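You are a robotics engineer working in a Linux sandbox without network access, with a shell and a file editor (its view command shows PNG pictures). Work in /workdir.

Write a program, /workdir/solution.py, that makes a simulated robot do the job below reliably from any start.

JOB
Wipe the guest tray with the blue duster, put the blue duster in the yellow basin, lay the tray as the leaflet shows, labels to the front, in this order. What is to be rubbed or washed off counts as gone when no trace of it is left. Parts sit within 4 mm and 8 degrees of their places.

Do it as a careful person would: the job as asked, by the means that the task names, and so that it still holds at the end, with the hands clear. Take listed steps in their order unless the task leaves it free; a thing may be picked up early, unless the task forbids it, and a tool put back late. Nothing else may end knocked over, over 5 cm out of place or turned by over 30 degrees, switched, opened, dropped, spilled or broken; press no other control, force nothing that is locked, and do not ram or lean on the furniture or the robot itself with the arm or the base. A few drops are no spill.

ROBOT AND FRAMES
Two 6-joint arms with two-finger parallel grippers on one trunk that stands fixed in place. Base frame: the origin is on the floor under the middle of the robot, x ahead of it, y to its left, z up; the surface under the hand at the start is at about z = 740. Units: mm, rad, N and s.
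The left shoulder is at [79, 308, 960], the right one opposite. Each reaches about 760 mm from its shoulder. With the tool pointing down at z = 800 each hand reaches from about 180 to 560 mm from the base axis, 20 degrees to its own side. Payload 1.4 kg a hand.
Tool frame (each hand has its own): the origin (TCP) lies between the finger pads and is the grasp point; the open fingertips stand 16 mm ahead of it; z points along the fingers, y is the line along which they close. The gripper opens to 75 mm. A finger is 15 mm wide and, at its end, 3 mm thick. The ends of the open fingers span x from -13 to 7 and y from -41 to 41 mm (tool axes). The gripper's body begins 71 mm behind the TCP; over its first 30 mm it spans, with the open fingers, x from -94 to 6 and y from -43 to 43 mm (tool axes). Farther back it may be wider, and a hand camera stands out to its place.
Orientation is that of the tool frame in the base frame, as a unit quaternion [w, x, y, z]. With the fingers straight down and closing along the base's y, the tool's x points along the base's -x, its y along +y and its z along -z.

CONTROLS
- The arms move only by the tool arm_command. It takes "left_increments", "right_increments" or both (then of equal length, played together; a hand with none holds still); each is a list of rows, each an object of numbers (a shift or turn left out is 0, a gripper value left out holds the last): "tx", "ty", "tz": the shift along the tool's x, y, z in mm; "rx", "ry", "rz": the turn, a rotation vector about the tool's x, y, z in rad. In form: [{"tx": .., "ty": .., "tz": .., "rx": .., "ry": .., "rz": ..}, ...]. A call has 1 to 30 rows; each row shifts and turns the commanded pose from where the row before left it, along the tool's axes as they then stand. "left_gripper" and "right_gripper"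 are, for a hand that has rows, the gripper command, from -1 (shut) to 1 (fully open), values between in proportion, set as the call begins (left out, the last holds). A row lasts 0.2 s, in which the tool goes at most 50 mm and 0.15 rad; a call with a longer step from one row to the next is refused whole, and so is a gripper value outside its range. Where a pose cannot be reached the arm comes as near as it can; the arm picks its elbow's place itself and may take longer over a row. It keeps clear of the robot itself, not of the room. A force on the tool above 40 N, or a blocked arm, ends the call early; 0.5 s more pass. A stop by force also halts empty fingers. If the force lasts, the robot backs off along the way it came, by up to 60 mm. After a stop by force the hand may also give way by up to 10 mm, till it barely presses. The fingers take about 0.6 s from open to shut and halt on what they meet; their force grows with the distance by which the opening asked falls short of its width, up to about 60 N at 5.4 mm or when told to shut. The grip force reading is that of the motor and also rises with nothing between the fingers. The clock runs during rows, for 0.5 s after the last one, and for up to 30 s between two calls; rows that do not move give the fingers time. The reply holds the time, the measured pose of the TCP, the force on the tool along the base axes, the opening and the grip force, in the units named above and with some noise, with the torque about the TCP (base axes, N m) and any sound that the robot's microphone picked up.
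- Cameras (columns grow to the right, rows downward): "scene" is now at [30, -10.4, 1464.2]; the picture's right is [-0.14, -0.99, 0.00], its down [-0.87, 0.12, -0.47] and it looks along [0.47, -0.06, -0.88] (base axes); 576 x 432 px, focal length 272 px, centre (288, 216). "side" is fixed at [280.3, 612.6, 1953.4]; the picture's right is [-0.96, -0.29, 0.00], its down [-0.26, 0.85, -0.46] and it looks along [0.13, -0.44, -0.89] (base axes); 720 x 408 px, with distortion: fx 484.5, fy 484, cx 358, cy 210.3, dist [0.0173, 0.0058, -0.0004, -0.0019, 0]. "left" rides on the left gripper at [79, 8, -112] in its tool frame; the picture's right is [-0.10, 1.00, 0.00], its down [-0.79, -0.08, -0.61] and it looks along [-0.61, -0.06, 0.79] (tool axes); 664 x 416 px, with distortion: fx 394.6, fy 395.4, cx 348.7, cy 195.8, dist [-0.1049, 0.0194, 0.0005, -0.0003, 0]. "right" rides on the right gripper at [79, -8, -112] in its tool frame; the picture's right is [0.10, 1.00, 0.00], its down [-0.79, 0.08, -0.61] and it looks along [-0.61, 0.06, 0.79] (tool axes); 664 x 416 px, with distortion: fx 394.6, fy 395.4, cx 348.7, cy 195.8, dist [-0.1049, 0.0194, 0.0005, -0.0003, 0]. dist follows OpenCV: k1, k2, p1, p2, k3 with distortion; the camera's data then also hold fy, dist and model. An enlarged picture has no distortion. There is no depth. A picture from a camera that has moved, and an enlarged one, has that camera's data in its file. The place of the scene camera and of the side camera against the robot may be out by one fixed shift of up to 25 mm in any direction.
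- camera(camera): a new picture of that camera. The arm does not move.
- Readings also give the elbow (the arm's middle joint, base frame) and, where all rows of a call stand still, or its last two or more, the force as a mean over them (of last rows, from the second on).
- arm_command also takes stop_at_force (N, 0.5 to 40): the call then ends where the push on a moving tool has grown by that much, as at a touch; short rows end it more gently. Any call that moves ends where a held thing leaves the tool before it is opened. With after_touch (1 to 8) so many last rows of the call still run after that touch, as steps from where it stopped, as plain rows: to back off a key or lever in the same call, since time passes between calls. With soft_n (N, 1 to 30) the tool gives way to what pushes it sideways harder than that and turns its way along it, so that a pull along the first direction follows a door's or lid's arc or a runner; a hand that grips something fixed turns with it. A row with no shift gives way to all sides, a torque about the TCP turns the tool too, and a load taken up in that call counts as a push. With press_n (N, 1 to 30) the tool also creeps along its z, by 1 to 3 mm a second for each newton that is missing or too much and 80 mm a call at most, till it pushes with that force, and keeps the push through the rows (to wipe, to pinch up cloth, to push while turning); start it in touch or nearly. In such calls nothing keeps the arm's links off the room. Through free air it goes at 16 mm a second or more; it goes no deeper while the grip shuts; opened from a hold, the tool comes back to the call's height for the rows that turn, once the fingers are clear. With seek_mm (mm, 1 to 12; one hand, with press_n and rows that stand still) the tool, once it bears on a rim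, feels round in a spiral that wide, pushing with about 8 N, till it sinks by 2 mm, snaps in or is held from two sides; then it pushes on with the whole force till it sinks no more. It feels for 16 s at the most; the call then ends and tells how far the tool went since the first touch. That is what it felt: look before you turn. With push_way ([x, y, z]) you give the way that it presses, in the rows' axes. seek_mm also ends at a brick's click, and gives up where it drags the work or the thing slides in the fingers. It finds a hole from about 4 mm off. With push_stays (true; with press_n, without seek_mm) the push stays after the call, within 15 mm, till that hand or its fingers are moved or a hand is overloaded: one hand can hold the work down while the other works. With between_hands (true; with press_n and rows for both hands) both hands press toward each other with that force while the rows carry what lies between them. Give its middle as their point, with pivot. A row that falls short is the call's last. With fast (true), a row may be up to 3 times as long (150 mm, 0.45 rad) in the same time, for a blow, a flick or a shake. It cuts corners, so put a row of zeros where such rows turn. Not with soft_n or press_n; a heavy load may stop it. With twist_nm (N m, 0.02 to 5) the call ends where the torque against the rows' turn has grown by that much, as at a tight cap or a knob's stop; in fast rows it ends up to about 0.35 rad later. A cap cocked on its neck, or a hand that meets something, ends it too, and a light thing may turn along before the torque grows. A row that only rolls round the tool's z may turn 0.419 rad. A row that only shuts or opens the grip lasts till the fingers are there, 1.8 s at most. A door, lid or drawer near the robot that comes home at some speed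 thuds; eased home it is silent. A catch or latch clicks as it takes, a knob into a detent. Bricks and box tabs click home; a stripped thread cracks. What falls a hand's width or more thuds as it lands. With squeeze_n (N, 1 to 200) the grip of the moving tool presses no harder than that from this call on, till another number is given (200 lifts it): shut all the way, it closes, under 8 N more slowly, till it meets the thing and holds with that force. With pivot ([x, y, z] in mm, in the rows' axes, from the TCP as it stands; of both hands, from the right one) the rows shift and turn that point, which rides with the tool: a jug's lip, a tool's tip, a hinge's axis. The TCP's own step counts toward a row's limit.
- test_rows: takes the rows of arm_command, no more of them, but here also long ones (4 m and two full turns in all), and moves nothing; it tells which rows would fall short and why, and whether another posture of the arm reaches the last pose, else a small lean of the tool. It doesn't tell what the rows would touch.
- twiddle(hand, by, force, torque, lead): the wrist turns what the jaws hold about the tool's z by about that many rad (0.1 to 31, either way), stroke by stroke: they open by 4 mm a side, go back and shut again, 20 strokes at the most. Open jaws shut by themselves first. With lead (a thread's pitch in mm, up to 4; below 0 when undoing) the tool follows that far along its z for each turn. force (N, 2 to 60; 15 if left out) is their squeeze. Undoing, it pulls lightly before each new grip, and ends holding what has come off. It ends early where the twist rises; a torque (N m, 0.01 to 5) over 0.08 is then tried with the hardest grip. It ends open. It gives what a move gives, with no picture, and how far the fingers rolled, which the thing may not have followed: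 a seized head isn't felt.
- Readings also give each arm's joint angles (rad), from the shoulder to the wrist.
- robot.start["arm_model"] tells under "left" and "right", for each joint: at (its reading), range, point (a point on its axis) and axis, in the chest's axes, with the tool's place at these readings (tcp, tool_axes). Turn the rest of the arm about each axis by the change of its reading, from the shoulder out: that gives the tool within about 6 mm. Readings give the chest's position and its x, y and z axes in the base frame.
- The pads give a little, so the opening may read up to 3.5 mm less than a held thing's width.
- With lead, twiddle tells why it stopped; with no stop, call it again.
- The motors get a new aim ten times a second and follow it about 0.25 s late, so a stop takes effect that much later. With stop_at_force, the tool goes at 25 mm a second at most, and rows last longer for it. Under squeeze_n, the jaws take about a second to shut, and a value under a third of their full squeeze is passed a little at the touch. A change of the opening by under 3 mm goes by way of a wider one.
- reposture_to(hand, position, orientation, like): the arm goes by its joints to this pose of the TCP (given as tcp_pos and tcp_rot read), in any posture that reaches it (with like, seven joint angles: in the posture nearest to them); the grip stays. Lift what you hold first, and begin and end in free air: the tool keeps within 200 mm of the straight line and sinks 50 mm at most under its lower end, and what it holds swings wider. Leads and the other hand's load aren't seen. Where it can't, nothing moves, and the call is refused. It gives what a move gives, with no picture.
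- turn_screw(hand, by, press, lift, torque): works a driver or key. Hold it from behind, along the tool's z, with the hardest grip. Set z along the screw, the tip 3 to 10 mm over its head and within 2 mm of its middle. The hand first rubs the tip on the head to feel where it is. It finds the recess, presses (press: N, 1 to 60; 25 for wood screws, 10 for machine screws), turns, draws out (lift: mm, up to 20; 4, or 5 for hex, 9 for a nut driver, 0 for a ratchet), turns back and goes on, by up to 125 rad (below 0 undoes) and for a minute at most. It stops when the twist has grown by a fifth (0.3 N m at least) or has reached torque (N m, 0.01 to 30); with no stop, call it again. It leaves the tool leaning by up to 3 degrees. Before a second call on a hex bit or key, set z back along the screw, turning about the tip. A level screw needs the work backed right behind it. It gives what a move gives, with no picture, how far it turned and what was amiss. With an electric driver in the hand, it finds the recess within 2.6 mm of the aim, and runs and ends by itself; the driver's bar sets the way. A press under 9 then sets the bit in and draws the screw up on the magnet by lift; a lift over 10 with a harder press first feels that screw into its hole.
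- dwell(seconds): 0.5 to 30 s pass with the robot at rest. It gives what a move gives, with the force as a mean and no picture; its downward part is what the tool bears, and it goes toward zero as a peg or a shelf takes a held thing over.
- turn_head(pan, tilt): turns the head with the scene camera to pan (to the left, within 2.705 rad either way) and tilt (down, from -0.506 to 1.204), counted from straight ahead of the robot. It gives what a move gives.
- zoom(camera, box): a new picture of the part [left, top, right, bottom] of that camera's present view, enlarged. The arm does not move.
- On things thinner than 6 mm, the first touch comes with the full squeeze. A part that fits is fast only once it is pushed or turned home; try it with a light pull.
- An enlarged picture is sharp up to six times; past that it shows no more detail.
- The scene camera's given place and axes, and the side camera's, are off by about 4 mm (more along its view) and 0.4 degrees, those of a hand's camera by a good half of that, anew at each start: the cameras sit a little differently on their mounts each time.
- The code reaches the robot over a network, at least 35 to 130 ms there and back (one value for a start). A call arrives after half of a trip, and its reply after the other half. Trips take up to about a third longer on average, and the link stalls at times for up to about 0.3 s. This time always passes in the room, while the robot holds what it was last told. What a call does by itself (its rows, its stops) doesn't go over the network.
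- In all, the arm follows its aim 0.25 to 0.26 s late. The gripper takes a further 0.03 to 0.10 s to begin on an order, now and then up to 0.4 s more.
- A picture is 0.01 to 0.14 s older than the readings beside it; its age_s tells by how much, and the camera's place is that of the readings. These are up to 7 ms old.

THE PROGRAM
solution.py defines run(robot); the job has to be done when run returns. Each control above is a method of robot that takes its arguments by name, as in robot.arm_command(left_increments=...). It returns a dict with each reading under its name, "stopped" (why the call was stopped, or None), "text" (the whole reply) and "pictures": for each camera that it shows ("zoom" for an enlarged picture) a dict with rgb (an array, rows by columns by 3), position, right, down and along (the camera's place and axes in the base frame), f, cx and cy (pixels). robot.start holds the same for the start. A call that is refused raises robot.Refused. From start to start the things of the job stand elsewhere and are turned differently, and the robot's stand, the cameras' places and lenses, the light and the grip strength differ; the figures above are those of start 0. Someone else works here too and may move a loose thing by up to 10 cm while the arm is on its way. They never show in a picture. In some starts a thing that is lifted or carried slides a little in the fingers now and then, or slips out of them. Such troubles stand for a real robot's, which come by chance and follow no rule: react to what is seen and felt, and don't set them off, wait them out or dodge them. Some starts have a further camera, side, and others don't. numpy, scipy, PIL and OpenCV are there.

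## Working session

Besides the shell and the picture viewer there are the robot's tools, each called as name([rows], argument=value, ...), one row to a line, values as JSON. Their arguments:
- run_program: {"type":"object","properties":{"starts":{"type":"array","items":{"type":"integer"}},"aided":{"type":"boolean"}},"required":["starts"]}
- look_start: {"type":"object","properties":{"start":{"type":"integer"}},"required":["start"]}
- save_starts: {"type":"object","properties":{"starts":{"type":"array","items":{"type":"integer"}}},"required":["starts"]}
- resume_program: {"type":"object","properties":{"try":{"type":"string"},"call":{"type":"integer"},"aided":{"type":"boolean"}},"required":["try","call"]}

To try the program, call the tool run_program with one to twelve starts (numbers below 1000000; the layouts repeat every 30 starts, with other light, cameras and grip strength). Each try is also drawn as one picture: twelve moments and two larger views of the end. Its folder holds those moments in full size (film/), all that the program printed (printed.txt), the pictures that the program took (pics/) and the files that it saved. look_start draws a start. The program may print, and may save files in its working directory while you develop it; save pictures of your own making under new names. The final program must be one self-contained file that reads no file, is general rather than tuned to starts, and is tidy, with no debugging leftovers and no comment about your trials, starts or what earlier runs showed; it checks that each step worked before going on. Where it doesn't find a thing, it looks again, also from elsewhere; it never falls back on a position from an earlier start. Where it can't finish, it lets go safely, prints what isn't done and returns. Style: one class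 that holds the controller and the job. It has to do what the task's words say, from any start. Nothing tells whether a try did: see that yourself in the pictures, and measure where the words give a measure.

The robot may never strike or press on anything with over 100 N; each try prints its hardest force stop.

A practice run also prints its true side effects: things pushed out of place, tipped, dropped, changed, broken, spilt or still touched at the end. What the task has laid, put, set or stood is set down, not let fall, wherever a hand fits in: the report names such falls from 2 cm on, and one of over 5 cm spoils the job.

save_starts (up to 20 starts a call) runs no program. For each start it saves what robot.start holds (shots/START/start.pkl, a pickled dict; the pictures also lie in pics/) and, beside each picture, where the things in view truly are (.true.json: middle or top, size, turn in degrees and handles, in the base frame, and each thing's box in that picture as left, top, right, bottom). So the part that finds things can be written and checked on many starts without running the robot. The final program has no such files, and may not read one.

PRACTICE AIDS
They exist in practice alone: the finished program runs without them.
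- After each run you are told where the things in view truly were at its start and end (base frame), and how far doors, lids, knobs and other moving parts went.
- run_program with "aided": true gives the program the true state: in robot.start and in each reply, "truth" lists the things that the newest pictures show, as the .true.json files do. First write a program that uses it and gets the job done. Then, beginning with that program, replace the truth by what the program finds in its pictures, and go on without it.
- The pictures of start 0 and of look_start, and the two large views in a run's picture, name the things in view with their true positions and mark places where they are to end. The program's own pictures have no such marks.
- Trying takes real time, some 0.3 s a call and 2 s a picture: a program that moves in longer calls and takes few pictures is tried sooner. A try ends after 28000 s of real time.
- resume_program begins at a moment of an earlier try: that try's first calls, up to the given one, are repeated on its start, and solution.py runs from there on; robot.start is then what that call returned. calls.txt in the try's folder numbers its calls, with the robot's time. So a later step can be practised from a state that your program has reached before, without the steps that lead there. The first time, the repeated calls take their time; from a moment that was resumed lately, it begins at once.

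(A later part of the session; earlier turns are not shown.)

View /workdir/tmp/a.png

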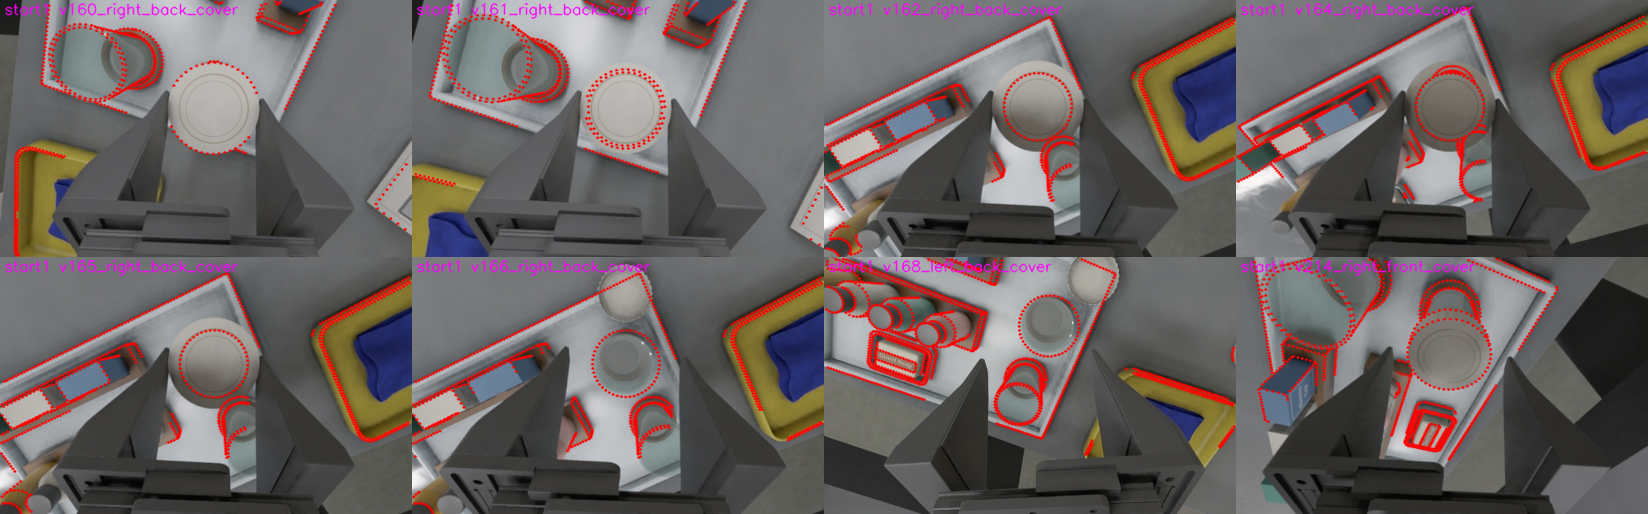

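```bash
cd /workdir && ls && wc dev/*.py && cat build.sh
```

```text
build.sh
dev
pics
py
runs
shots
solution.py
start0
tmp
   180   1226   8154 dev/arm.py
    73    457   3747 dev/cloth.py
   378   2197  20085 dev/ctl.py
    32    119   1151 dev/ctl_job.py
   339   2068  18385 dev/ctl_lay.py
   103    515   5266 dev/ctl_wipe.py
    24     65   1120 dev/data.py
   218    839   7812 dev/debug.py
   252   1738  13591 dev/detect.py
   104    342   2533 dev/geom.py
    41    125   2092 dev/kin.py
   127    859   6436 dev/labels.py
     6     15    365 dev/load.py
   212   1464  11527 dev/parts.py
   446   3138  23790 dev/plan.py
   107    712   5094 dev/shapes.py
    97    541   4282 dev/track.py
    24     91   1265 dev/views.py
   236   1626  12435 dev/vision.py
    21     73    972 dev/viz.py
  3020  18210 150102 total
#!/bin/bash
# usage: build.sh [extra files...]  -> solution.py
cd /workdir/dev; F=""
for f in geom shapes parts vision detect labels cloth arm track plan ctl ctl_wipe ctl_lay ctl_job; do [ -f $f.py ] && F="$F $f.py"; done
cat $F > ../solution.py; cd ..; for f in "$@"; do cat $f >> solution.py; done; python3 -m py_compile solution.py && wc -l solution.py; rm -rf __pycache__
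```

```bash
cd /workdir && cat dev/ctl_lay.py
```

```text
    # ------------------------------------------------------------ taking and putting

    def in_hand(self, arm):
        """The grasp that the arm has, in the form of grasps to choose from."""
        return Record(tools=true_tool(arm)[None], grips=arm.grip[None], widths=np.array([arm.gap]),
                      openings=np.array([arm.gap]), costs=np.zeros(1), leeway=1.0)

    def still_holds(self, arm):
        """Whether the fingers still rest on the thing; if not, its place is no longer known."""
        if arm.held and arm.gap < 0.6 * arm.width:
            forget(arm.held)
            arm.held.last, arm.held = None, None
        return arm.held is not None

    def approach(self, thing, move):
        """Brings the open hand over a thing, looking twice; returns how far that is from its planned pose."""
        arm, planned, turn = move.arm, thing.T, label_turns(thing)[0]
        self.calibrate(arm)
        top = top_of(thing.shape, planned)
        for near in (False, True):
            if thing.T is None:
                return None
            tool, before = thing.T @ inv(planned) @ move.tool, thing.T
            if near:
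                q = readings_for(arm, tool)
                arrived = joint_room(q) > -0.02 and self.travel(
                    arm, ascent(arm, q, underside(arm, q) + top + 22 - tool[2, 3])[-1], opening=move.opening)
            else:
                arrived = self.travel(arm, viewpoint(arm, middle_of(thing), self.obstacles(), tool))
            if (not arrived or not self.sight(arm, thing, 1.5 if near else 3.0) or self.disturbed
                    or thing.holder and move.kind != "borrow" and self.laid(thing)
                    or np.linalg.norm(thing.T[:3, 3] - before[:3, 3]) > (12 if near else 7)
                    or abs(wrap(label_turns(thing)[0] - turn)) > 0.3):
                return None
        return thing.T @ inv(planned)

    def take(self, thing, move):
        """Closes the hand on a thing, and tells whether it has it."""
        arm, correction = move.arm, self.approach(thing, move)
        if correction is None:
            return False
        tool, width = correction @ move.tool, 10.0 if thing is self.duster else move.width
        if thing is self.duster:
            self.line(arm, shifted(tool, -4 * UP), 60.0, free=False)
        elif self.lower(arm, tool, 70.0):
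            self.settle(arm, tool, PAD, tolerances(2.2, 2.2, 0.05, 0.05), 3)
        if thing is self.duster or np.linalg.norm(apply(true_tool(arm), PAD) - apply(tool, PAD)) < 6:
            self.set_fingers(arm, 0.0, squeeze_n=thing.shape.squeeze)
            if 0.6 * width - 1 < arm.gap < width + 8:
                miss = inv(true_tool(arm)) @ tool
                arm.held, arm.width, arm.source, arm.known_grip = thing, arm.gap, thing.T, None
                arm.grip = pose(ry(rotvec(miss[:3, :3])[1]), miss[:3, 3] * [1, 0, 1]) @ move.grip
                return True
            self.set_fingers(arm, arm.gap + 10)
        self.rise(arm)
        self.disturbed = True
        return False

    def fit_grip(self, arm, view):
        """Finds in the hand's picture how the thing sits between the fingers, and whether it has slid there."""
        tool, shape, fits = true_tool(arm), arm.held.shape, []
        T = tool @ (arm.grip if arm.known_grip is None else arm.known_grip)
        axes = np.kron(np.eye(2), tool[:3, :3])
        for prior in (spread(1.2, 1.2, 1.0, 0.012, 0.02, 0.02), spread(6, 1.5, 7, 0.02, 0.16, 0.03)):
            fits.append(fit(view, [Record(shape=shape, T=T)], view.screens[:-1], apply(tool, PAD), axes @ prior @ axes.T))
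        near, wide = fits
        slid = wide.support > 0.65 * shape.crisp and wide.count > 0.75 * near.count and outweighs(wide, near, shape, 0.08)
        arm.held.T = (wide if slid else near).motion @ T
        arm.grip = inv(tool) @ arm.held.T
        if slid or arm.known_grip is None:
            arm.known_grip = arm.grip
        return fits

    def inspect(self, arm, move):
        """Looks at the held thing and at its place; false if either is not as the move was planned for."""
        thing = arm.held
        holder = thing.holder if move.kind == "lay" and thing.holder is not self.tray else None
        if holder:
            self.unsettle(base_of(thing), 1.5)
        view = self.look(arm, holder)
        if thing is self.duster:
            return not self.disturbed
        self.fit_grip(arm, view)
        change = between(move.target @ inv(move.grip), self.aim(thing, move) @ inv(arm.grip))
        return not self.disturbed and np.linalg.norm(change[:3]) < 12 and np.linalg.norm(change[3:]) < 0.2

    @staticmethod
    def aim(thing, move):
        """The move's target, after what has since been seen of the thing's holder and label."""
        if move.kind != "lay":
            return move.target
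        home, turns = home_pose(thing), label_turns(thing)
        return home @ pose(rz(turns[0] if len(turns) == 1 else heading(inv(home) @ move.target)))

    def height(self, arm, move):
        """How far the held thing is above its seat."""
        return (true_tool(arm) @ arm.grip - self.aim(arm.held, move))[2, 3]

    def enter(self, arm, move, poses):
        """Leads the held thing into its close-fitting place along these poses, which count from its seat."""
        def tools():
            return self.aim(arm.held, move) @ poses @ inv(arm.grip)

        self.lower(arm, tools()[0])
        if not self.inspect(arm, move):
            return False
        self.settle(arm, tools()[0], arm.grip[:3, 3], tolerances(1.5, 1.5, 0.04, 0.025), 3)
        path = np.vstack([tool_line(a, b, 4.0, 0.04) for a, b in zip(tools(), tools()[1:])])
        self.follow(arm, [reachable_part(arm, path)], 30.0, free=False)
        return True

    def insert(self, arm, move):
        """Takes the held thing past the rim of its place, by another corner each time that it catches."""
        depth = arm.held.holder.shape.height - arm.held.holder.shape.floor
        options = entries(arm, self.aim(arm.held, move), depth, self.obstacles())
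        for poses in (options * 2)[:4]:
            if not self.enter(arm, move, poses) or not self.still_holds(arm):
                return False
            if self.height(arm, move) < max(depth - 8, 7):
                return True
            self.line(arm, shifted(true_tool(arm), (depth + 10 - self.height(arm, move)) * UP), free=False)
        return False

    def line_up(self, arm, move):
        """Holds the thing just above its seat, where nothing drags on it, and brings it to its place.

        If it fits closely in a holder that has slid on the tray, it draws that back. A cover is
        only held still, as its glass would lean rather than slide.
        """
        thing, lead = arm.held, arm.held.shape.lead
        any_turn = thing.shape.turns == ROUND and thing.label is None
        weights = tolerances(1.2, 2.0, 0.03, 0.1 if any_turn else 1 / thing.shape.radius)
        if not lead:
            self.lower(arm, shifted(self.aim(thing, move), move.drop * UP) @ inv(arm.grip), 70.0)
        for step in range(5):
            if not self.still_holds(arm) or not self.inspect(arm, move):
                return False
            if thing.shape is COVER:
                break
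            target = self.aim(thing, move)
            astray = (due_pose(thing) - target)[:3, 3] * [1, 1, 0]
            draws = lead and np.linalg.norm(astray) > 1.7 and step < 4
            aside = astray + unit(astray) * lead.play if draws else astray / 2
            tool = shifted(target, aside + move.drop * UP) @ inv(arm.grip)
            if self.settle(arm, tool, arm.grip[:3, 3], weights, 3) == 0 or step > 0 and not draws:
                break
        return self.height(arm, move) < move.drop + 4.5 and (true_tool(arm) @ arm.grip)[2, 2] > 0.994

    def put(self, move):
        """Carries the held thing to the move's target and sets it down; false if that did not come about."""
        arm, thing = move.arm, move.arm.held
        miss = between(true_tool(arm) @ arm.grip, move.target)
        if move.kind == "lay" and np.linalg.norm(miss[:3]) < 9 and np.linalg.norm(miss[3:]) < 0.3:
            self.line(arm, shifted(true_tool(arm), (move.drop + miss[2]) * UP), 70.0, free=False)
            done = self.line_up(arm, move)
        else:
            q = readings_for(arm, move.target @ inv(arm.grip))
            level = underside(arm, q) + hover_height(move.target, thing.shape, self.obstacles())
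            done = (joint_room(q) > -0.03 and self.travel(arm, ascent(arm, q, level)[-1])
                    and self.still_holds(arm) and self.inspect(arm, move))
            if done and move.kind == "lay":
                done = (not thing.shape.lead or self.insert(arm, move)) and self.line_up(arm, move)
            elif done:
                height = 3.0 if thing is self.duster else -1.0
                self.lower(arm, shifted(move.target, height * UP) @ inv(arm.grip), 55.0, free=False)
        if self.still_holds(arm) and done:
            self.let_go(arm, self.aim(thing, move), move.release)
        return done

    def let_go(self, arm, T, opening):
        """Opens the hand, lifts it off the thing that now stands at about T, and looks whether it does."""
        thing = arm.held
        miss = between(T, true_tool(arm) @ arm.grip) * [1, 1, 0, 0, 0, 1]
        self.set_fingers(arm, opening)
        if arm.width + 4 < arm.gap < arm.opening - 5:
            self.set_fingers(arm, arm.gap - 3)
        arm.held = None
        self.correct(thing, twist(miss * (np.linalg.norm(miss) < 8), T[:3, 3]) @ T @ inv(thing.T), 2.0)
        if thing.holder:
            self.unsettle(base_of(thing))
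        self.rise(arm, underside(arm, arm.q) + top_of(thing.shape, T) + 28 - true_tool(arm)[2, 3])
        self.sight(arm, thing, 2.0)

    def give_back(self, arm):
        """Lowers the held thing where it was taken from until it touches, and lets go."""
        for _ in range(3):
            q = readings_for(arm, arm.source @ inv(arm.grip), JOINT_LOW[2])
            level = underside(arm, q) + hover_height(arm.source, arm.held.shape, self.obstacles())
            if self.travel(arm, ascent(arm, q, level)[-1]):
                break
        if self.still_holds(arm):
            self.lower(arm, shifted(arm.source, 30 * UP) @ inv(arm.grip), free=False)
            self.lower(arm, shifted(arm.source, -UP) @ inv(arm.grip), 30.0, free=False, stop_at_force=6)
            self.let_go(arm, arm.source, arm.gap + 14)

    def hook(self, thing, move):
        """Reaches behind or into a thing, with the shut fingers or with what they hold, and drags it nearer."""
        arm, planned = move.arm, thing.T
        fingers, press = ({}, 0.0) if arm.held else ({"opening": 0.0}, 12.0)
        self.calibrate(arm)
        above = ascent(arm, readings_for(arm, move.tool), top_of(thing.shape, planned) + 20)[-1]
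        if (self.travel(arm, above, **fingers) and self.sight(arm, thing) and not self.disturbed
                and np.linalg.norm((thing.T - planned)[:3, 3]) < 8):
            start = shifted(move.tool, (thing.T - planned)[:3, 3])
            self.lower(arm, start, 60.0, free=False)
            for way in (0.1 * move.way, move.way):
                self.line(arm, shifted(start, way - press * UP), 45.0, free=False)
            self.disturbed = True
        self.rise(arm)

    def fetch(self, thing):
        """Drags a thing that is beyond the fingers' reach nearer with a long part, which is then laid again."""
        arm = nearest(self.arms, middle_of(thing))
        helpers = [part for part in self.standing(thing) if part.holder and part.shape.height > 70 and part.shape is not GLASS]
        for helper in sorted(helpers, key=lambda part: radius_from(arm, middle_of(part)) - part.shape.radius * 8):
            borrow = plan_borrow(arm, thing, helper, self.obstacles(thing, helper))
            if borrow:
                if self.take(helper, borrow):
                    load = Record(shape=helper.shape, grip=arm.grip, width=arm.gap)
                    if thing.T is not None and (move := plan_hook(arm, thing, self.obstacles(thing), load)):
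                        self.hook(thing, move)
                    self.deliver(arm, Record(kind="lay"))
                return True
        return False

    def nudge(self, thing, move):
        """Slides a thing that the hand has closed on, with all that sits in it, to the move's target."""
        arm, start = move.arm, true_tool(move.arm)
        goal = shifted(move.target @ inv(thing.T) @ start, UP)
        self.line(arm, shifted(start, 0.15 * (goal - start)[:3, 3] + 2 * UP), 30.0, free=False)
        self.line(arm, goal, 50.0, free=False)
        self.settle(arm, goal, arm.grip[:3, 3], tolerances(1.2, 3.0, 0.05, 1 / thing.shape.radius), 3)
        self.let_go(arm, move.target, move.release)

    # ------------------------------------------------------------ laying the tray

    def in_place(self, thing, slack=1.0):
        """Whether a part sits in its holder, and on the tray, as the leaflet shows, for all that is known."""
        if thing.T is None or thing.holder.T is None or not upright(thing.T):
            return False
        miss = inv(home_pose(thing)) @ thing.T
        askance = np.linalg.norm(miss[:2, 3]) - (1 if thing.shape.lead else 0)
        astray = 0.0 if thing.shape is COVER else np.linalg.norm((thing.T - due_pose(thing))[:2, 3])
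        turns = label_turns(thing)
        turn = 0.0 if len(turns) == ROUND else np.abs(wrap(turns - heading(miss))).min()
        return (max(askance, astray) < 2.7 * slack and abs(miss[2, 3]) < 3
                and turn < (0.03 if thing.shape.radius > 90 else 0.09) * slack)

    def ready(self, thing):
        """Whether the holder of a part is there to take it."""
        return thing.holder is self.tray or self.ready(thing.holder) and self.in_place(thing.holder, 6.0)

    def targets(self, thing):
        """The poses in which a thing would sit as the leaflet shows."""
        return (home_pose(thing) if self.ready(thing) else due_pose(thing)) @ pose(rz(label_turns(thing)))

    def deliver(self, arm, move):
        """Lays what the arm holds in its place, or else sets it down where it can be taken anew."""
        thing = arm.held
        for attempt in range(6):
            if not self.still_holds(arm):
                return
            if self.disturbed:
                self.rise(arm)
                self.survey()
            picks, targets, obstacles, plan = self.in_hand(arm), self.targets(thing), self.obstacles(), None
            if move.kind == "lay" and attempt < 3 and self.ready(thing):
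                plan = plan_lay([(arm, picks)], thing.shape, targets, obstacles)
            elif move.kind != "lay" and attempt == 0:
                plan = best_place(arm, thing.shape, picks, move.target[None], obstacles, False)
            plan = plan or plan_aside(self.arms, arm, picks, thing, targets, obstacles, self.region)
            if not plan or self.put(plan):
                break
        if self.still_holds(arm):
            self.give_back(arm)

    def shift(self, thing, ready):
        """Makes the next move with a part, towards its place or else aside; false if none can be planned."""
        targets, obstacles = self.targets(thing), self.obstacles(thing)
        if self.riders(thing) and self.in_place(thing, 10.0):
            move = plan_nudge(self.arms, thing, targets, obstacles)
        else:
            move = plan_move(self.arms, thing, targets, obstacles, self.region, ready)
        if move and move.kind == "hook":
            self.hook(thing, move)
        elif move and self.take(thing, move):
            if move.kind == "nudge":
                self.nudge(thing, move)
            else:
                self.deliver(move.arm, move)
        return move is not None

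    def lay(self, thing):
        """One step towards having a part in its place: finding it, reading it, making room, or moving it."""
        thing.tries += 1
        if self.disturbed or thing.T is None:
            self.survey()
            self.search()
        for _ in range(2):
            if thing.T is not None and not label_known(thing):
                self.visit(thing, outlooks=label_outlooks(thing))
        if thing.T is None or not self.ready(thing) or self.in_place(thing):
            return
        settle_label(thing)
        home = Record(shape=thing.shape, T=home_pose(thing))
        loose = [part for part in self.standing(thing) if part.holder and not self.in_place(part, 6.0)]
        intruders = [part for part in loose if overlap(home, part)]
        if intruders or not self.shift(thing, True):
            if not any(self.shift(part, False) for part in intruders or self.hindrances(thing, loose)) and not self.fetch(thing):
                self.visit(thing)

    def hindrances(self, thing, loose):
        """Those loose parts, next to a thing or to its place, without which it could be moved."""
        ends = np.array([middle_of(thing), home_pose(thing)[:3, 3]])
        near = sorted(loose, key=lambda part: np.linalg.norm(ends - middle_of(part), axis=1).min() - part.shape.radius)
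        for group in [[part] for part in near[:3]] + [near[:4]]:
            if plan_move(self.arms, thing, self.targets(thing), self.obstacles(thing, *group), self.region):
                return group
        return []

    def laid(self, thing):
        """Whether a part needs no more work; a glass under its cover moves only with its coaster."""
        return (self.in_place(thing, 1.0 + thing.tries / 20) and (label_known(thing) or thing.tries > 4)
                or thing.shape is GLASS and bool(self.riders(thing)))

    def waiting(self, count):
        """Those of the first parts that can be worked on now; one that has failed often goes last."""
        parts = [part for part in self.parts[:count] if part.tries < MOST_TRIES and self.ready(part) and not self.laid(part)]
        return sorted(parts, key=lambda part: part.tries // 4)

    def lay_tray(self):
        """Lays the parts step by step, and checks all from the head after each step."""
        for count in LAYOUT_STEPS:
            while self.waiting(count):
                while parts := self.waiting(count):
                    self.lay(parts[0])
                self.survey()
                self.search()
```

```bash
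cd /workdir && cat dev/ctl.py
```

```text
# ---------------------------------------------------------------- the controller

ROW_KEYS = ("tx", "ty", "tz", "rx", "ry", "rz")
MOST_TRIES = 9
TRAY_DOUBT = 0.3


def tolerances(sideways, height, lean, turn):
    """Weights under which a miss by one of these amounts counts as one."""
    return np.diag(1 / np.array([sideways, sideways, height, lean, lean, turn]))


class GuestTray:
    """Controls the two arms and the cameras, and does the job with them."""

    def __init__(self, robot):
        self.robot = robot
        self.arms = [make_arm(name, robot.start) for name in SIDES]
        self.things = make_things()
        self.tray, self.leaflet, self.basin, self.duster = (self.things[row[0]] for row in FIXTURES)
        self.parts = [self.things[row[0]] for row in LAYOUT]
        self.head = self.region = None
        self.wiped = self.disturbed = False

    def standing(self, *without):
        """The things whose places are known and that no hand holds."""
        without = [id(thing) for thing in (*without, *(arm.held for arm in self.arms))]
        return [thing for thing in self.things.values() if thing.T is not None and id(thing) not in without]

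    def obstacles(self, *without):
        return self.standing(*without) + [PLATE]

    # ------------------------------------------------------------ moving

    def note(self, reply):
        for arm in self.arms:
            note_joints(arm, read_joints(reply, arm.name))
            arm.gap = reply[arm.name + "_finger_gap"]
        return reply

    def send(self, arm, poses, opening=None, **options):
        """Commands a run of poses, one row each, and tells whether the arm was let finish it."""
        rows = []
        for T in poses:
            for step in tool_line(arm.command, T, 48.0, 0.145):
                rows.append(dict(zip(ROW_KEYS, row_between(arm.command, step).tolist())))
                arm.command = step
        if opening is not None:
            arm.opening = float(np.clip(opening, 0, FULL_OPENING))
            options[arm.name + "_gripper"] = 2 * arm.opening / FULL_OPENING - 1
        for first in range(0, len(rows), 30):
            options[arm.name + "_increments"] = rows[first:first + 30]
            reply = self.note(self.robot.arm_command(**options))
            if reply["stopped"] or "out of reach" in reply["text"]:
                break
        else:
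            if np.linalg.norm(arm.command[:3, 3] - tool_pose(arm.side, arm.q)[:3, 3]) < 35:
                return True
        arm.command, arm.in_step = tool_pose(arm.side, arm.q + arm.sag), False
        return False

    def get_in_step(self, arm):
        """Makes the commanded pose known again, and bends the elbow if it has come too straight."""
        q = arm.q + SAG + max(JOINT_LOW[2] - arm.q[2], 0) * np.array([0, -0.9, 1.5, -0.6, 0, 0])
        T = tool_pose(arm.side, q)
        x, y, z, w = Rotation.from_matrix(T[:3, :3]).as_quat().tolist()
        try:
            self.note(self.robot.reposture_to(hand=arm.name, position=T[:3, 3].tolist(), orientation=[w, x, y, z],
                                              like=robot_joints(arm.side, q).tolist()))
            arm.command, arm.in_step, arm.sag = T, True, SAG.copy()
        except self.robot.Refused:
            arm.command = tool_pose(arm.side, arm.q + SAG)

    def follow(self, arm, legs, speed=180.0, free=True, **options):
        """Moves along paths of readings, one after another. In free air it has to arrive, and learns the sag."""
        steps = [arm.q[None]]
        for leg in legs:
            if len(leg) and np.abs(leg - steps[-1][-1]).max() > 0.0015:
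                steps.append(paced(arm.side, np.vstack([steps[-1][-1], leg]), speed))
        aims, way = aims_for(arm, np.vstack(steps[1:] or steps))
        finished = self.send(arm, tool_pose(arm.side, aims), **options)
        ends = tool_pose(arm.side, np.array([steps[-1][-1], arm.q]))[:, :3, 3]
        if free and np.linalg.norm(ends[0] - ends[1]) > 13:
            return False
        if finished and free and arm.in_step:
            arm.sag += 0.25 * np.abs(way) * np.clip(aims[-1] - way * FRICTION - arm.sag - arm.q, -0.012, 0.012)
        return finished

    def line(self, arm, T, speed=90.0, **options):
        """Moves the tool straight towards a pose, as far as the arm reaches."""
        return self.follow(arm, [reachable_part(arm, tool_line(true_tool(arm), T, 8.0, 0.05))], speed, **options)

    def lower(self, arm, T, speed=90.0, **options):
        """Moves the tool to above a pose, at about its present height, and then straight down to it."""
        q = readings_for(arm, T, JOINT_LOW[2] - 0.03)
        return self.follow(arm, [ascent(arm, q, underside(arm, arm.q) - 12)[::-1]], speed, **options)

    def rise(self, arm, level=CLEAR_HEIGHT):
        """Lifts the hand and its load straight up, above a level."""
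        if underside(arm, arm.q) < level - 3:
            self.follow(arm, [ascent(arm, arm.q, level)], 110.0, free=False)
        if not arm.in_step:
            self.get_in_step(arm)

    def travel(self, arm, goal, **options):
        """Takes the arm, over all things, to these readings; the other arm makes way first."""
        if goal is None or not np.isfinite(goal).all():
            return False
        for other in self.arms:
            if other is not arm:
                self.park(other)
        if not arm.in_step:
            self.rise(arm)
        out = self.parking_way(arm)[::-1] if arm.parked else arm.q[None]
        arm.parked = False
        up, over, down = route(arm, out[-1], goal, self.obstacles())
        legs = [np.vstack([out, up]), over, down]
        return self.follow(arm, [np.vstack(legs[:2]), down] if len(out) > 1 else legs, **options)

    @staticmethod
    def parking_way(arm):
        """Out of the head's view, with the arm drawn in while it passes the side."""
        return np.array([TUCKED - [0.6, 0, 0, 0, 0, 0], TUCKED, PARKED]) * [arm.side, 1, 1, 1, 1, 1]

    def park(self, arm):
        """Takes an empty hand aside. What the other arm does may change the command that it holds there."""
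        for _ in range(3):
            if not arm.parked and not arm.held:
                if not arm.in_step:
                    self.rise(arm)
                way = self.parking_way(arm)
                up, over, down = route(arm, arm.q, way[0], self.obstacles())
                arm.parked = self.follow(arm, [up, np.vstack([over, down, way])], 210.0)
                arm.in_step = False

    def settle(self, arm, goal, point, weights, tries=4):
        """Moves the fewest joints till the weighted miss, at a point of the tool, is below one."""
        for attempt in range(tries):
            tool = true_tool(arm)
            at = apply(tool, point)
            miss = weights @ np.r_[apply(goal, point) - at, between(tool, goal)[3:]]
            if np.linalg.norm(miss) < 1:
                return attempt
            step = least_joints(weights @ joint_rates(arm.side, arm.q, at), miss)
            step *= 0.12 / max(np.abs(step).max(), 0.12)
            if not self.follow(arm, [np.clip(arm.q + step, JOINT_LOW, JOINT_HIGH)[None]], 60.0):
                break
        return tries

    def set_fingers(self, arm, opening, **options):
        self.send(arm, [arm.command] * 2, opening, **options)

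    # ------------------------------------------------------------ seeing

    def overview(self, points=None):
        """An enlarged picture from the head, put together from tiles, of these points or the table."""
        size, tile = np.array(self.head.rgb.shape[1::-1]), np.array([144, 108])
        low, high = np.array([0, 45]), np.array([size[0], 369])
        if points is not None:
            pixels = np.clip(project(self.head, points)[0], 0, size)
            low, high = pixels.min(0), pixels.max(0)
        counts = np.maximum(np.ceil((high - low) / tile), 1).astype(int)
        corner = np.clip((low + high - counts * tile) // 2, 0, size - counts * tile).astype(int)
        tiles = [[self.robot.zoom(camera="scene", box=np.r_[corner + tile * (i, j), corner + tile * (i + 1, j + 1)].tolist())
                  ["pictures"]["zoom"] for i in range(counts[0])] for j in range(counts[1])]
        rgb = np.vstack([np.hstack([picture["rgb"] for picture in row]) for row in tiles])
        return make_view({**tiles[0][0], "rgb": rgb}, self.head.T)

    def look(self, arm, sought=None):
        """A picture from the hand. It is placed by the things in it, and corrects their poses in turn.

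        Its clarity tells, by name, how well each thing in view showed. If one is plainly not there,
        the table counts as disturbed until the next survey.
        """
        rows, columns = self.robot.start["pictures"][arm.name]["rgb"].shape[:2]
        view = make_view(self.robot.zoom(camera=arm.name, box=[0, 0, columns, rows])["pictures"]["zoom"], None)
        view.blinds.append(Record(T=true_tool(arm), shape=hand_shape(arm.gap)))
        view.screens, view.clarity = self.standing() + view.blinds, {}
        if arm.held is not None:
            view.screens.append(Record(T=true_tool(arm) @ arm.grip, shape=arm.held.shape))
        landmarks = self.standing(self.duster, self.leaflet)
        view.agreement = locate_camera(arm, view, landmarks)
        for thing, own in zip(landmarks, view.agreement.each):
            outlook = view.T[:3, 3] - middle_of(thing)
            if own.count > 20 and (thing is sought or outlook[2] > 0.3 * np.linalg.norm(outlook)):
                view.clarity[thing.name] = self.update(view, thing, own, thing is sought)
                if view.clarity[thing.name] < 0.25 and own.count > 45 and arm.calibrated and thing.alarms < 2:
                    thing.alarms += 1
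                    self.disturbed = True
        return view

    def update(self, view, thing, own, sought):
        """Takes over a thing's own fit, or a wider one if that is better; tells how clearly the thing showed."""
        shape, placed = thing.shape, view.agreement.placed
        clear = own.support > 0.55 * shape.crisp
        if thing is not self.tray and clear and placed:
            self.correct(thing, own.T @ inv(thing.T), max(own.doubt, 0.6))
        weak = not clear and (sought or own.count > 45) or sought and own.support < 0.85 and shape.radius > 90
        if thing is not self.tray and weak and (placed or view.agreement.count < 2 * own.count):
            wider = refit(view, thing, view.screens, 7.0)
            if wider.count > 0.7 * own.count and wider.support > 0.75 * shape.crisp and outweighs(wider, own, shape, 0.03):
                self.correct(thing, wider.motion, 2.5)
                own = wider
        return own.support / shape.crisp

    def calibrate(self, arm):
        """Looks at the tray with the wrist turned in several ways, to learn the arm's errors."""
        places = apply(self.tray.T, [[x, y, 0] for x in (-130, 0, 130) for y in (-80, 0, 80)])
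        place = min(places, key=lambda place: abs(radius_from(arm, place) - 340) - place[0] / 4)
        for _ in range(0 if arm.calibrated else 2):
            good = 0
            for tilt, spin in ((0.0, 1.2), (0.45, 0.0), (0.0, -1.2)):
                swing = np.arctan2(place[1] - 300 * arm.side, place[0] - 60)
                tool = pose(rz(swing) @ ry(np.pi - tilt) @ rz(spin), place)
                self.travel(arm, viewpoint(arm, place, self.obstacles(), tool))
                good += self.look(arm).agreement.support > 0.48
            if good == 3:
                break
            self.survey()
        arm.calibrated = True

    def riders(self, thing):
        """The parts that sit in their places in a thing."""
        return [part for part in self.parts if part.holder is thing and part.T is not None and thing.T is not None
                and not any(part is arm.held for arm in self.arms)
                and np.linalg.norm(part.T[:3, 3] - home_pose(part)[:3, 3]) < 15]

    def correct(self, thing, motion, doubt):
        """Moves what is known of a thing's pose, and that of all that sits in it."""
        for rider in self.riders(thing):
            self.correct(rider, motion, max(rider.doubt, doubt))
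        thing.T, thing.doubt = squared(motion @ thing.T), TRAY_DOUBT if thing is self.tray else doubt

    def unsettle(self, thing, doubt=2.0):
        """Notes that a thing, and all that sits in it, may have been moved a little."""
        if thing is not self.tray and thing.T is not None:
            self.correct(thing, np.eye(4), max(thing.doubt, doubt))

    def read(self, view, thing, screens):
        """Reads a thing's label; among its neighbours in the stand, a bottle is read only if need be."""
        if not (thing.shape is BOTTLE and self.in_place(thing, 3.0) and label_known(thing)):
            read_label(view, thing, screens)

    def sight(self, arm, thing, doubt=3.0):
        """Looks at a standing thing from the hand; if it is in view but does not show, forgets its pose."""
        self.unsettle(thing, doubt)
        view = self.look(arm, thing)
        clarity = duster_share(view, thing) if thing is self.duster else view.clarity.get(thing.name)
        if clarity is not None and clarity < 0.5:
            thing.missed_at.append(middle_of(thing))
            forget(thing)
        elif clarity is not None:
            self.read(view, thing, view.screens)
        return thing.T is not None

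    def visit(self, thing, **options):
        """Takes the nearer hand to where it sees a thing, and looks at it."""
        arm = nearest(self.arms, middle_of(thing))
        self.calibrate(arm)
        return (thing.T is not None and self.travel(arm, viewpoint(arm, middle_of(thing), self.obstacles(), **options))
                and self.sight(arm, thing))

    def first_survey(self):
        """Turns the head to the table, corrects its camera by the tray, and finds everything."""
        for arm in self.arms:
            self.park(arm)
        for pan in (0.1 + 0.4 * self.robot.start["head pan, tilt"][0], 0.0, 0.35, -0.3):
            self.robot.turn_head(pan=pan, tilt=1.05)
            picture = self.robot.camera(camera="scene")["pictures"]["scene"]
            self.head = make_view(picture, given_pose(picture))
            view = self.overview()
            find_tray(view, colour_maps(view), self.tray)
            if self.tray.T is not None:
                self.head.T, self.tray.doubt = view.T, TRAY_DOUBT
                find_leaflet(view, self.leaflet)
                self.survey(view)
                outlines = [apply(thing.T, thing.shape.skin[:, :3]) for thing in self.standing(self.leaflet)]
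                self.region = ConvexHull(np.vstack(outlines)[:, :2]).equations
                self.search()
                return True
        return False

    def survey(self, view=None):
        """Checks from the head that everything is where it is thought to be, and finds what is not."""
        if view is None:
            for arm in self.arms:
                self.park(arm)
            view = self.overview()
        for arm in (arm for arm in self.arms if arm.held):
            view.blinds += [Record(T=np.eye(4), shape=arm_shape(arm.side, true_joints(arm))),
                            Record(T=true_tool(arm), shape=hand_shape(arm.gap)),
                            Record(T=true_tool(arm) @ arm.grip, shape=arm.held.shape)]
        self.disturbed = False
        for thing in self.standing(self.duster):
            self.check(view, thing)
        for part in self.missing(self.parts):
            trial = part.tries and part.holder.T is not None and Record(shape=part.shape, T=home_pose(part))
            result = trial and fit_level(view, trial, self.standing() + view.blinds, 1.5)
            if result and result.count > 25 and result.support > 0.75 * part.shape.crisp:
                part.T, part.doubt = result.motion @ trial.T, 2.5
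        self.find_missing(view, SEARCH_AREA)
        if not any(arm.held is self.duster for arm in self.arms):
            self.duster.T = find_duster(view, self.standing())
        return view

    def check(self, view, thing):
        """Compares a thing's pose with the head's picture, which is less exact than one from a hand."""
        screens = self.standing() + view.blinds
        result = refit(view, thing, screens, 0.7 if thing is self.tray else 2.5)
        if result.count < 25:
            return
        if result.support > (0.85 if thing is self.tray else 0.55) * thing.shape.crisp:
            self.read(Record(**{**vars(view), "T": inv(result.motion) @ view.T}), thing, screens)
            change = between(thing.T, result.motion @ thing.T)
            moved = np.linalg.norm(change[:3]) + abs(change[5]) * thing.shape.radius / 2
            if moved > (1.2 if thing is self.tray else 4.0):
                self.correct(thing, result.motion, 2.5)
            elif moved > 2.0:
                self.unsettle(thing)
        elif thing is self.tray:
            self.follow_tray(view, result)
        elif thing.shape is LEAFLET:
            find_leaflet(view, thing)
        else:
            forget(thing)

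    def follow_tray(self, view, unmoved):
        """Finds the tray anew, and takes that over if it shows better there than in the fit where it was."""
        trial = Record(shape=TRAY, T=None)
        find_tray(Record(**vars(view)), colour_maps(view), trial)
        result = trial.T is not None and fit_level(view, trial, self.standing(self.tray) + view.blinds, 1.5)
        if result and outweighs(result, unmoved, TRAY, 0.08):
            T = result.motion @ trial.T
            turn = wrap(heading(T) - heading(self.tray.T), np.pi)
            self.correct(self.tray, flat(*T[:3, 3], heading(self.tray.T) + turn) @ inv(self.tray.T), 2.5)

    def missing(self, things):
        return [thing for thing in things if thing.T is None and not any(thing is arm.held for arm in self.arms)]

    def find_missing(self, view, area):
        maps = self.missing([self.basin] + self.parts) and colour_maps(view, self.standing() + view.blinds)
        for group, tumbled in (([self.basin], False), (self.parts, False), (self.parts, True)):
            sought = self.missing(group)
            if sought:
                find(view, maps, sought, self.standing(self.duster), tumbled, area)
            for thing in (thing for thing in sought if thing.T is not None):
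                read_label(view, thing, self.standing() + view.blinds)

    def search(self):
        """Looks from the hands for what the head has not found: where it was, in the shadows, elsewhere."""
        sought = [thing for thing in self.missing([self.basin] + self.parts) if thing.searches < 3]
        for thing in sought:
            thing.searches += 1
            if thing.last is not None:
                thing.T = thing.last
                self.visit(thing, outlooks=(250 * UP,))
        places = places_within(self.region, 110, 25) + 8 * UP
        places = places[(clearance(places[:, None], 0.0, self.obstacles()) > 5)
                        & (np.minimum(*(radius_from(arm, places) for arm in self.arms)) < 760)]
        hidden_by_parts, hidden_by_leaflet = (
            ~unobstructed(self.head.T[:3, 3], places, np.zeros(len(places)), screens)
            for screens in (self.standing(self.leaflet), self.standing(*self.parts)))
        unseen = 0.03 + hidden_by_parts + 0.1 * hidden_by_leaflet
        near = np.linalg.norm(places[:, None] - places, axis=-1) < 150
        for _ in range(12):
            if not self.missing(sought):
                break
            k = np.argmax(near @ unseen)
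            arm = nearest(self.arms, places[k])
            self.calibrate(arm)
            if self.travel(arm, viewpoint(arm, places[k], self.obstacles())):
                view = self.look(arm)
                self.find_missing(view, places[k, :2, None] + [-220, 220])
                unseen[near[k] & in_frame(view, project(view, places)[0], 30)
                       & unobstructed(view.T[:3, 3], places, np.zeros(len(places)), view.screens)] = 0
            unseen[near[k]] *= 0.3
```

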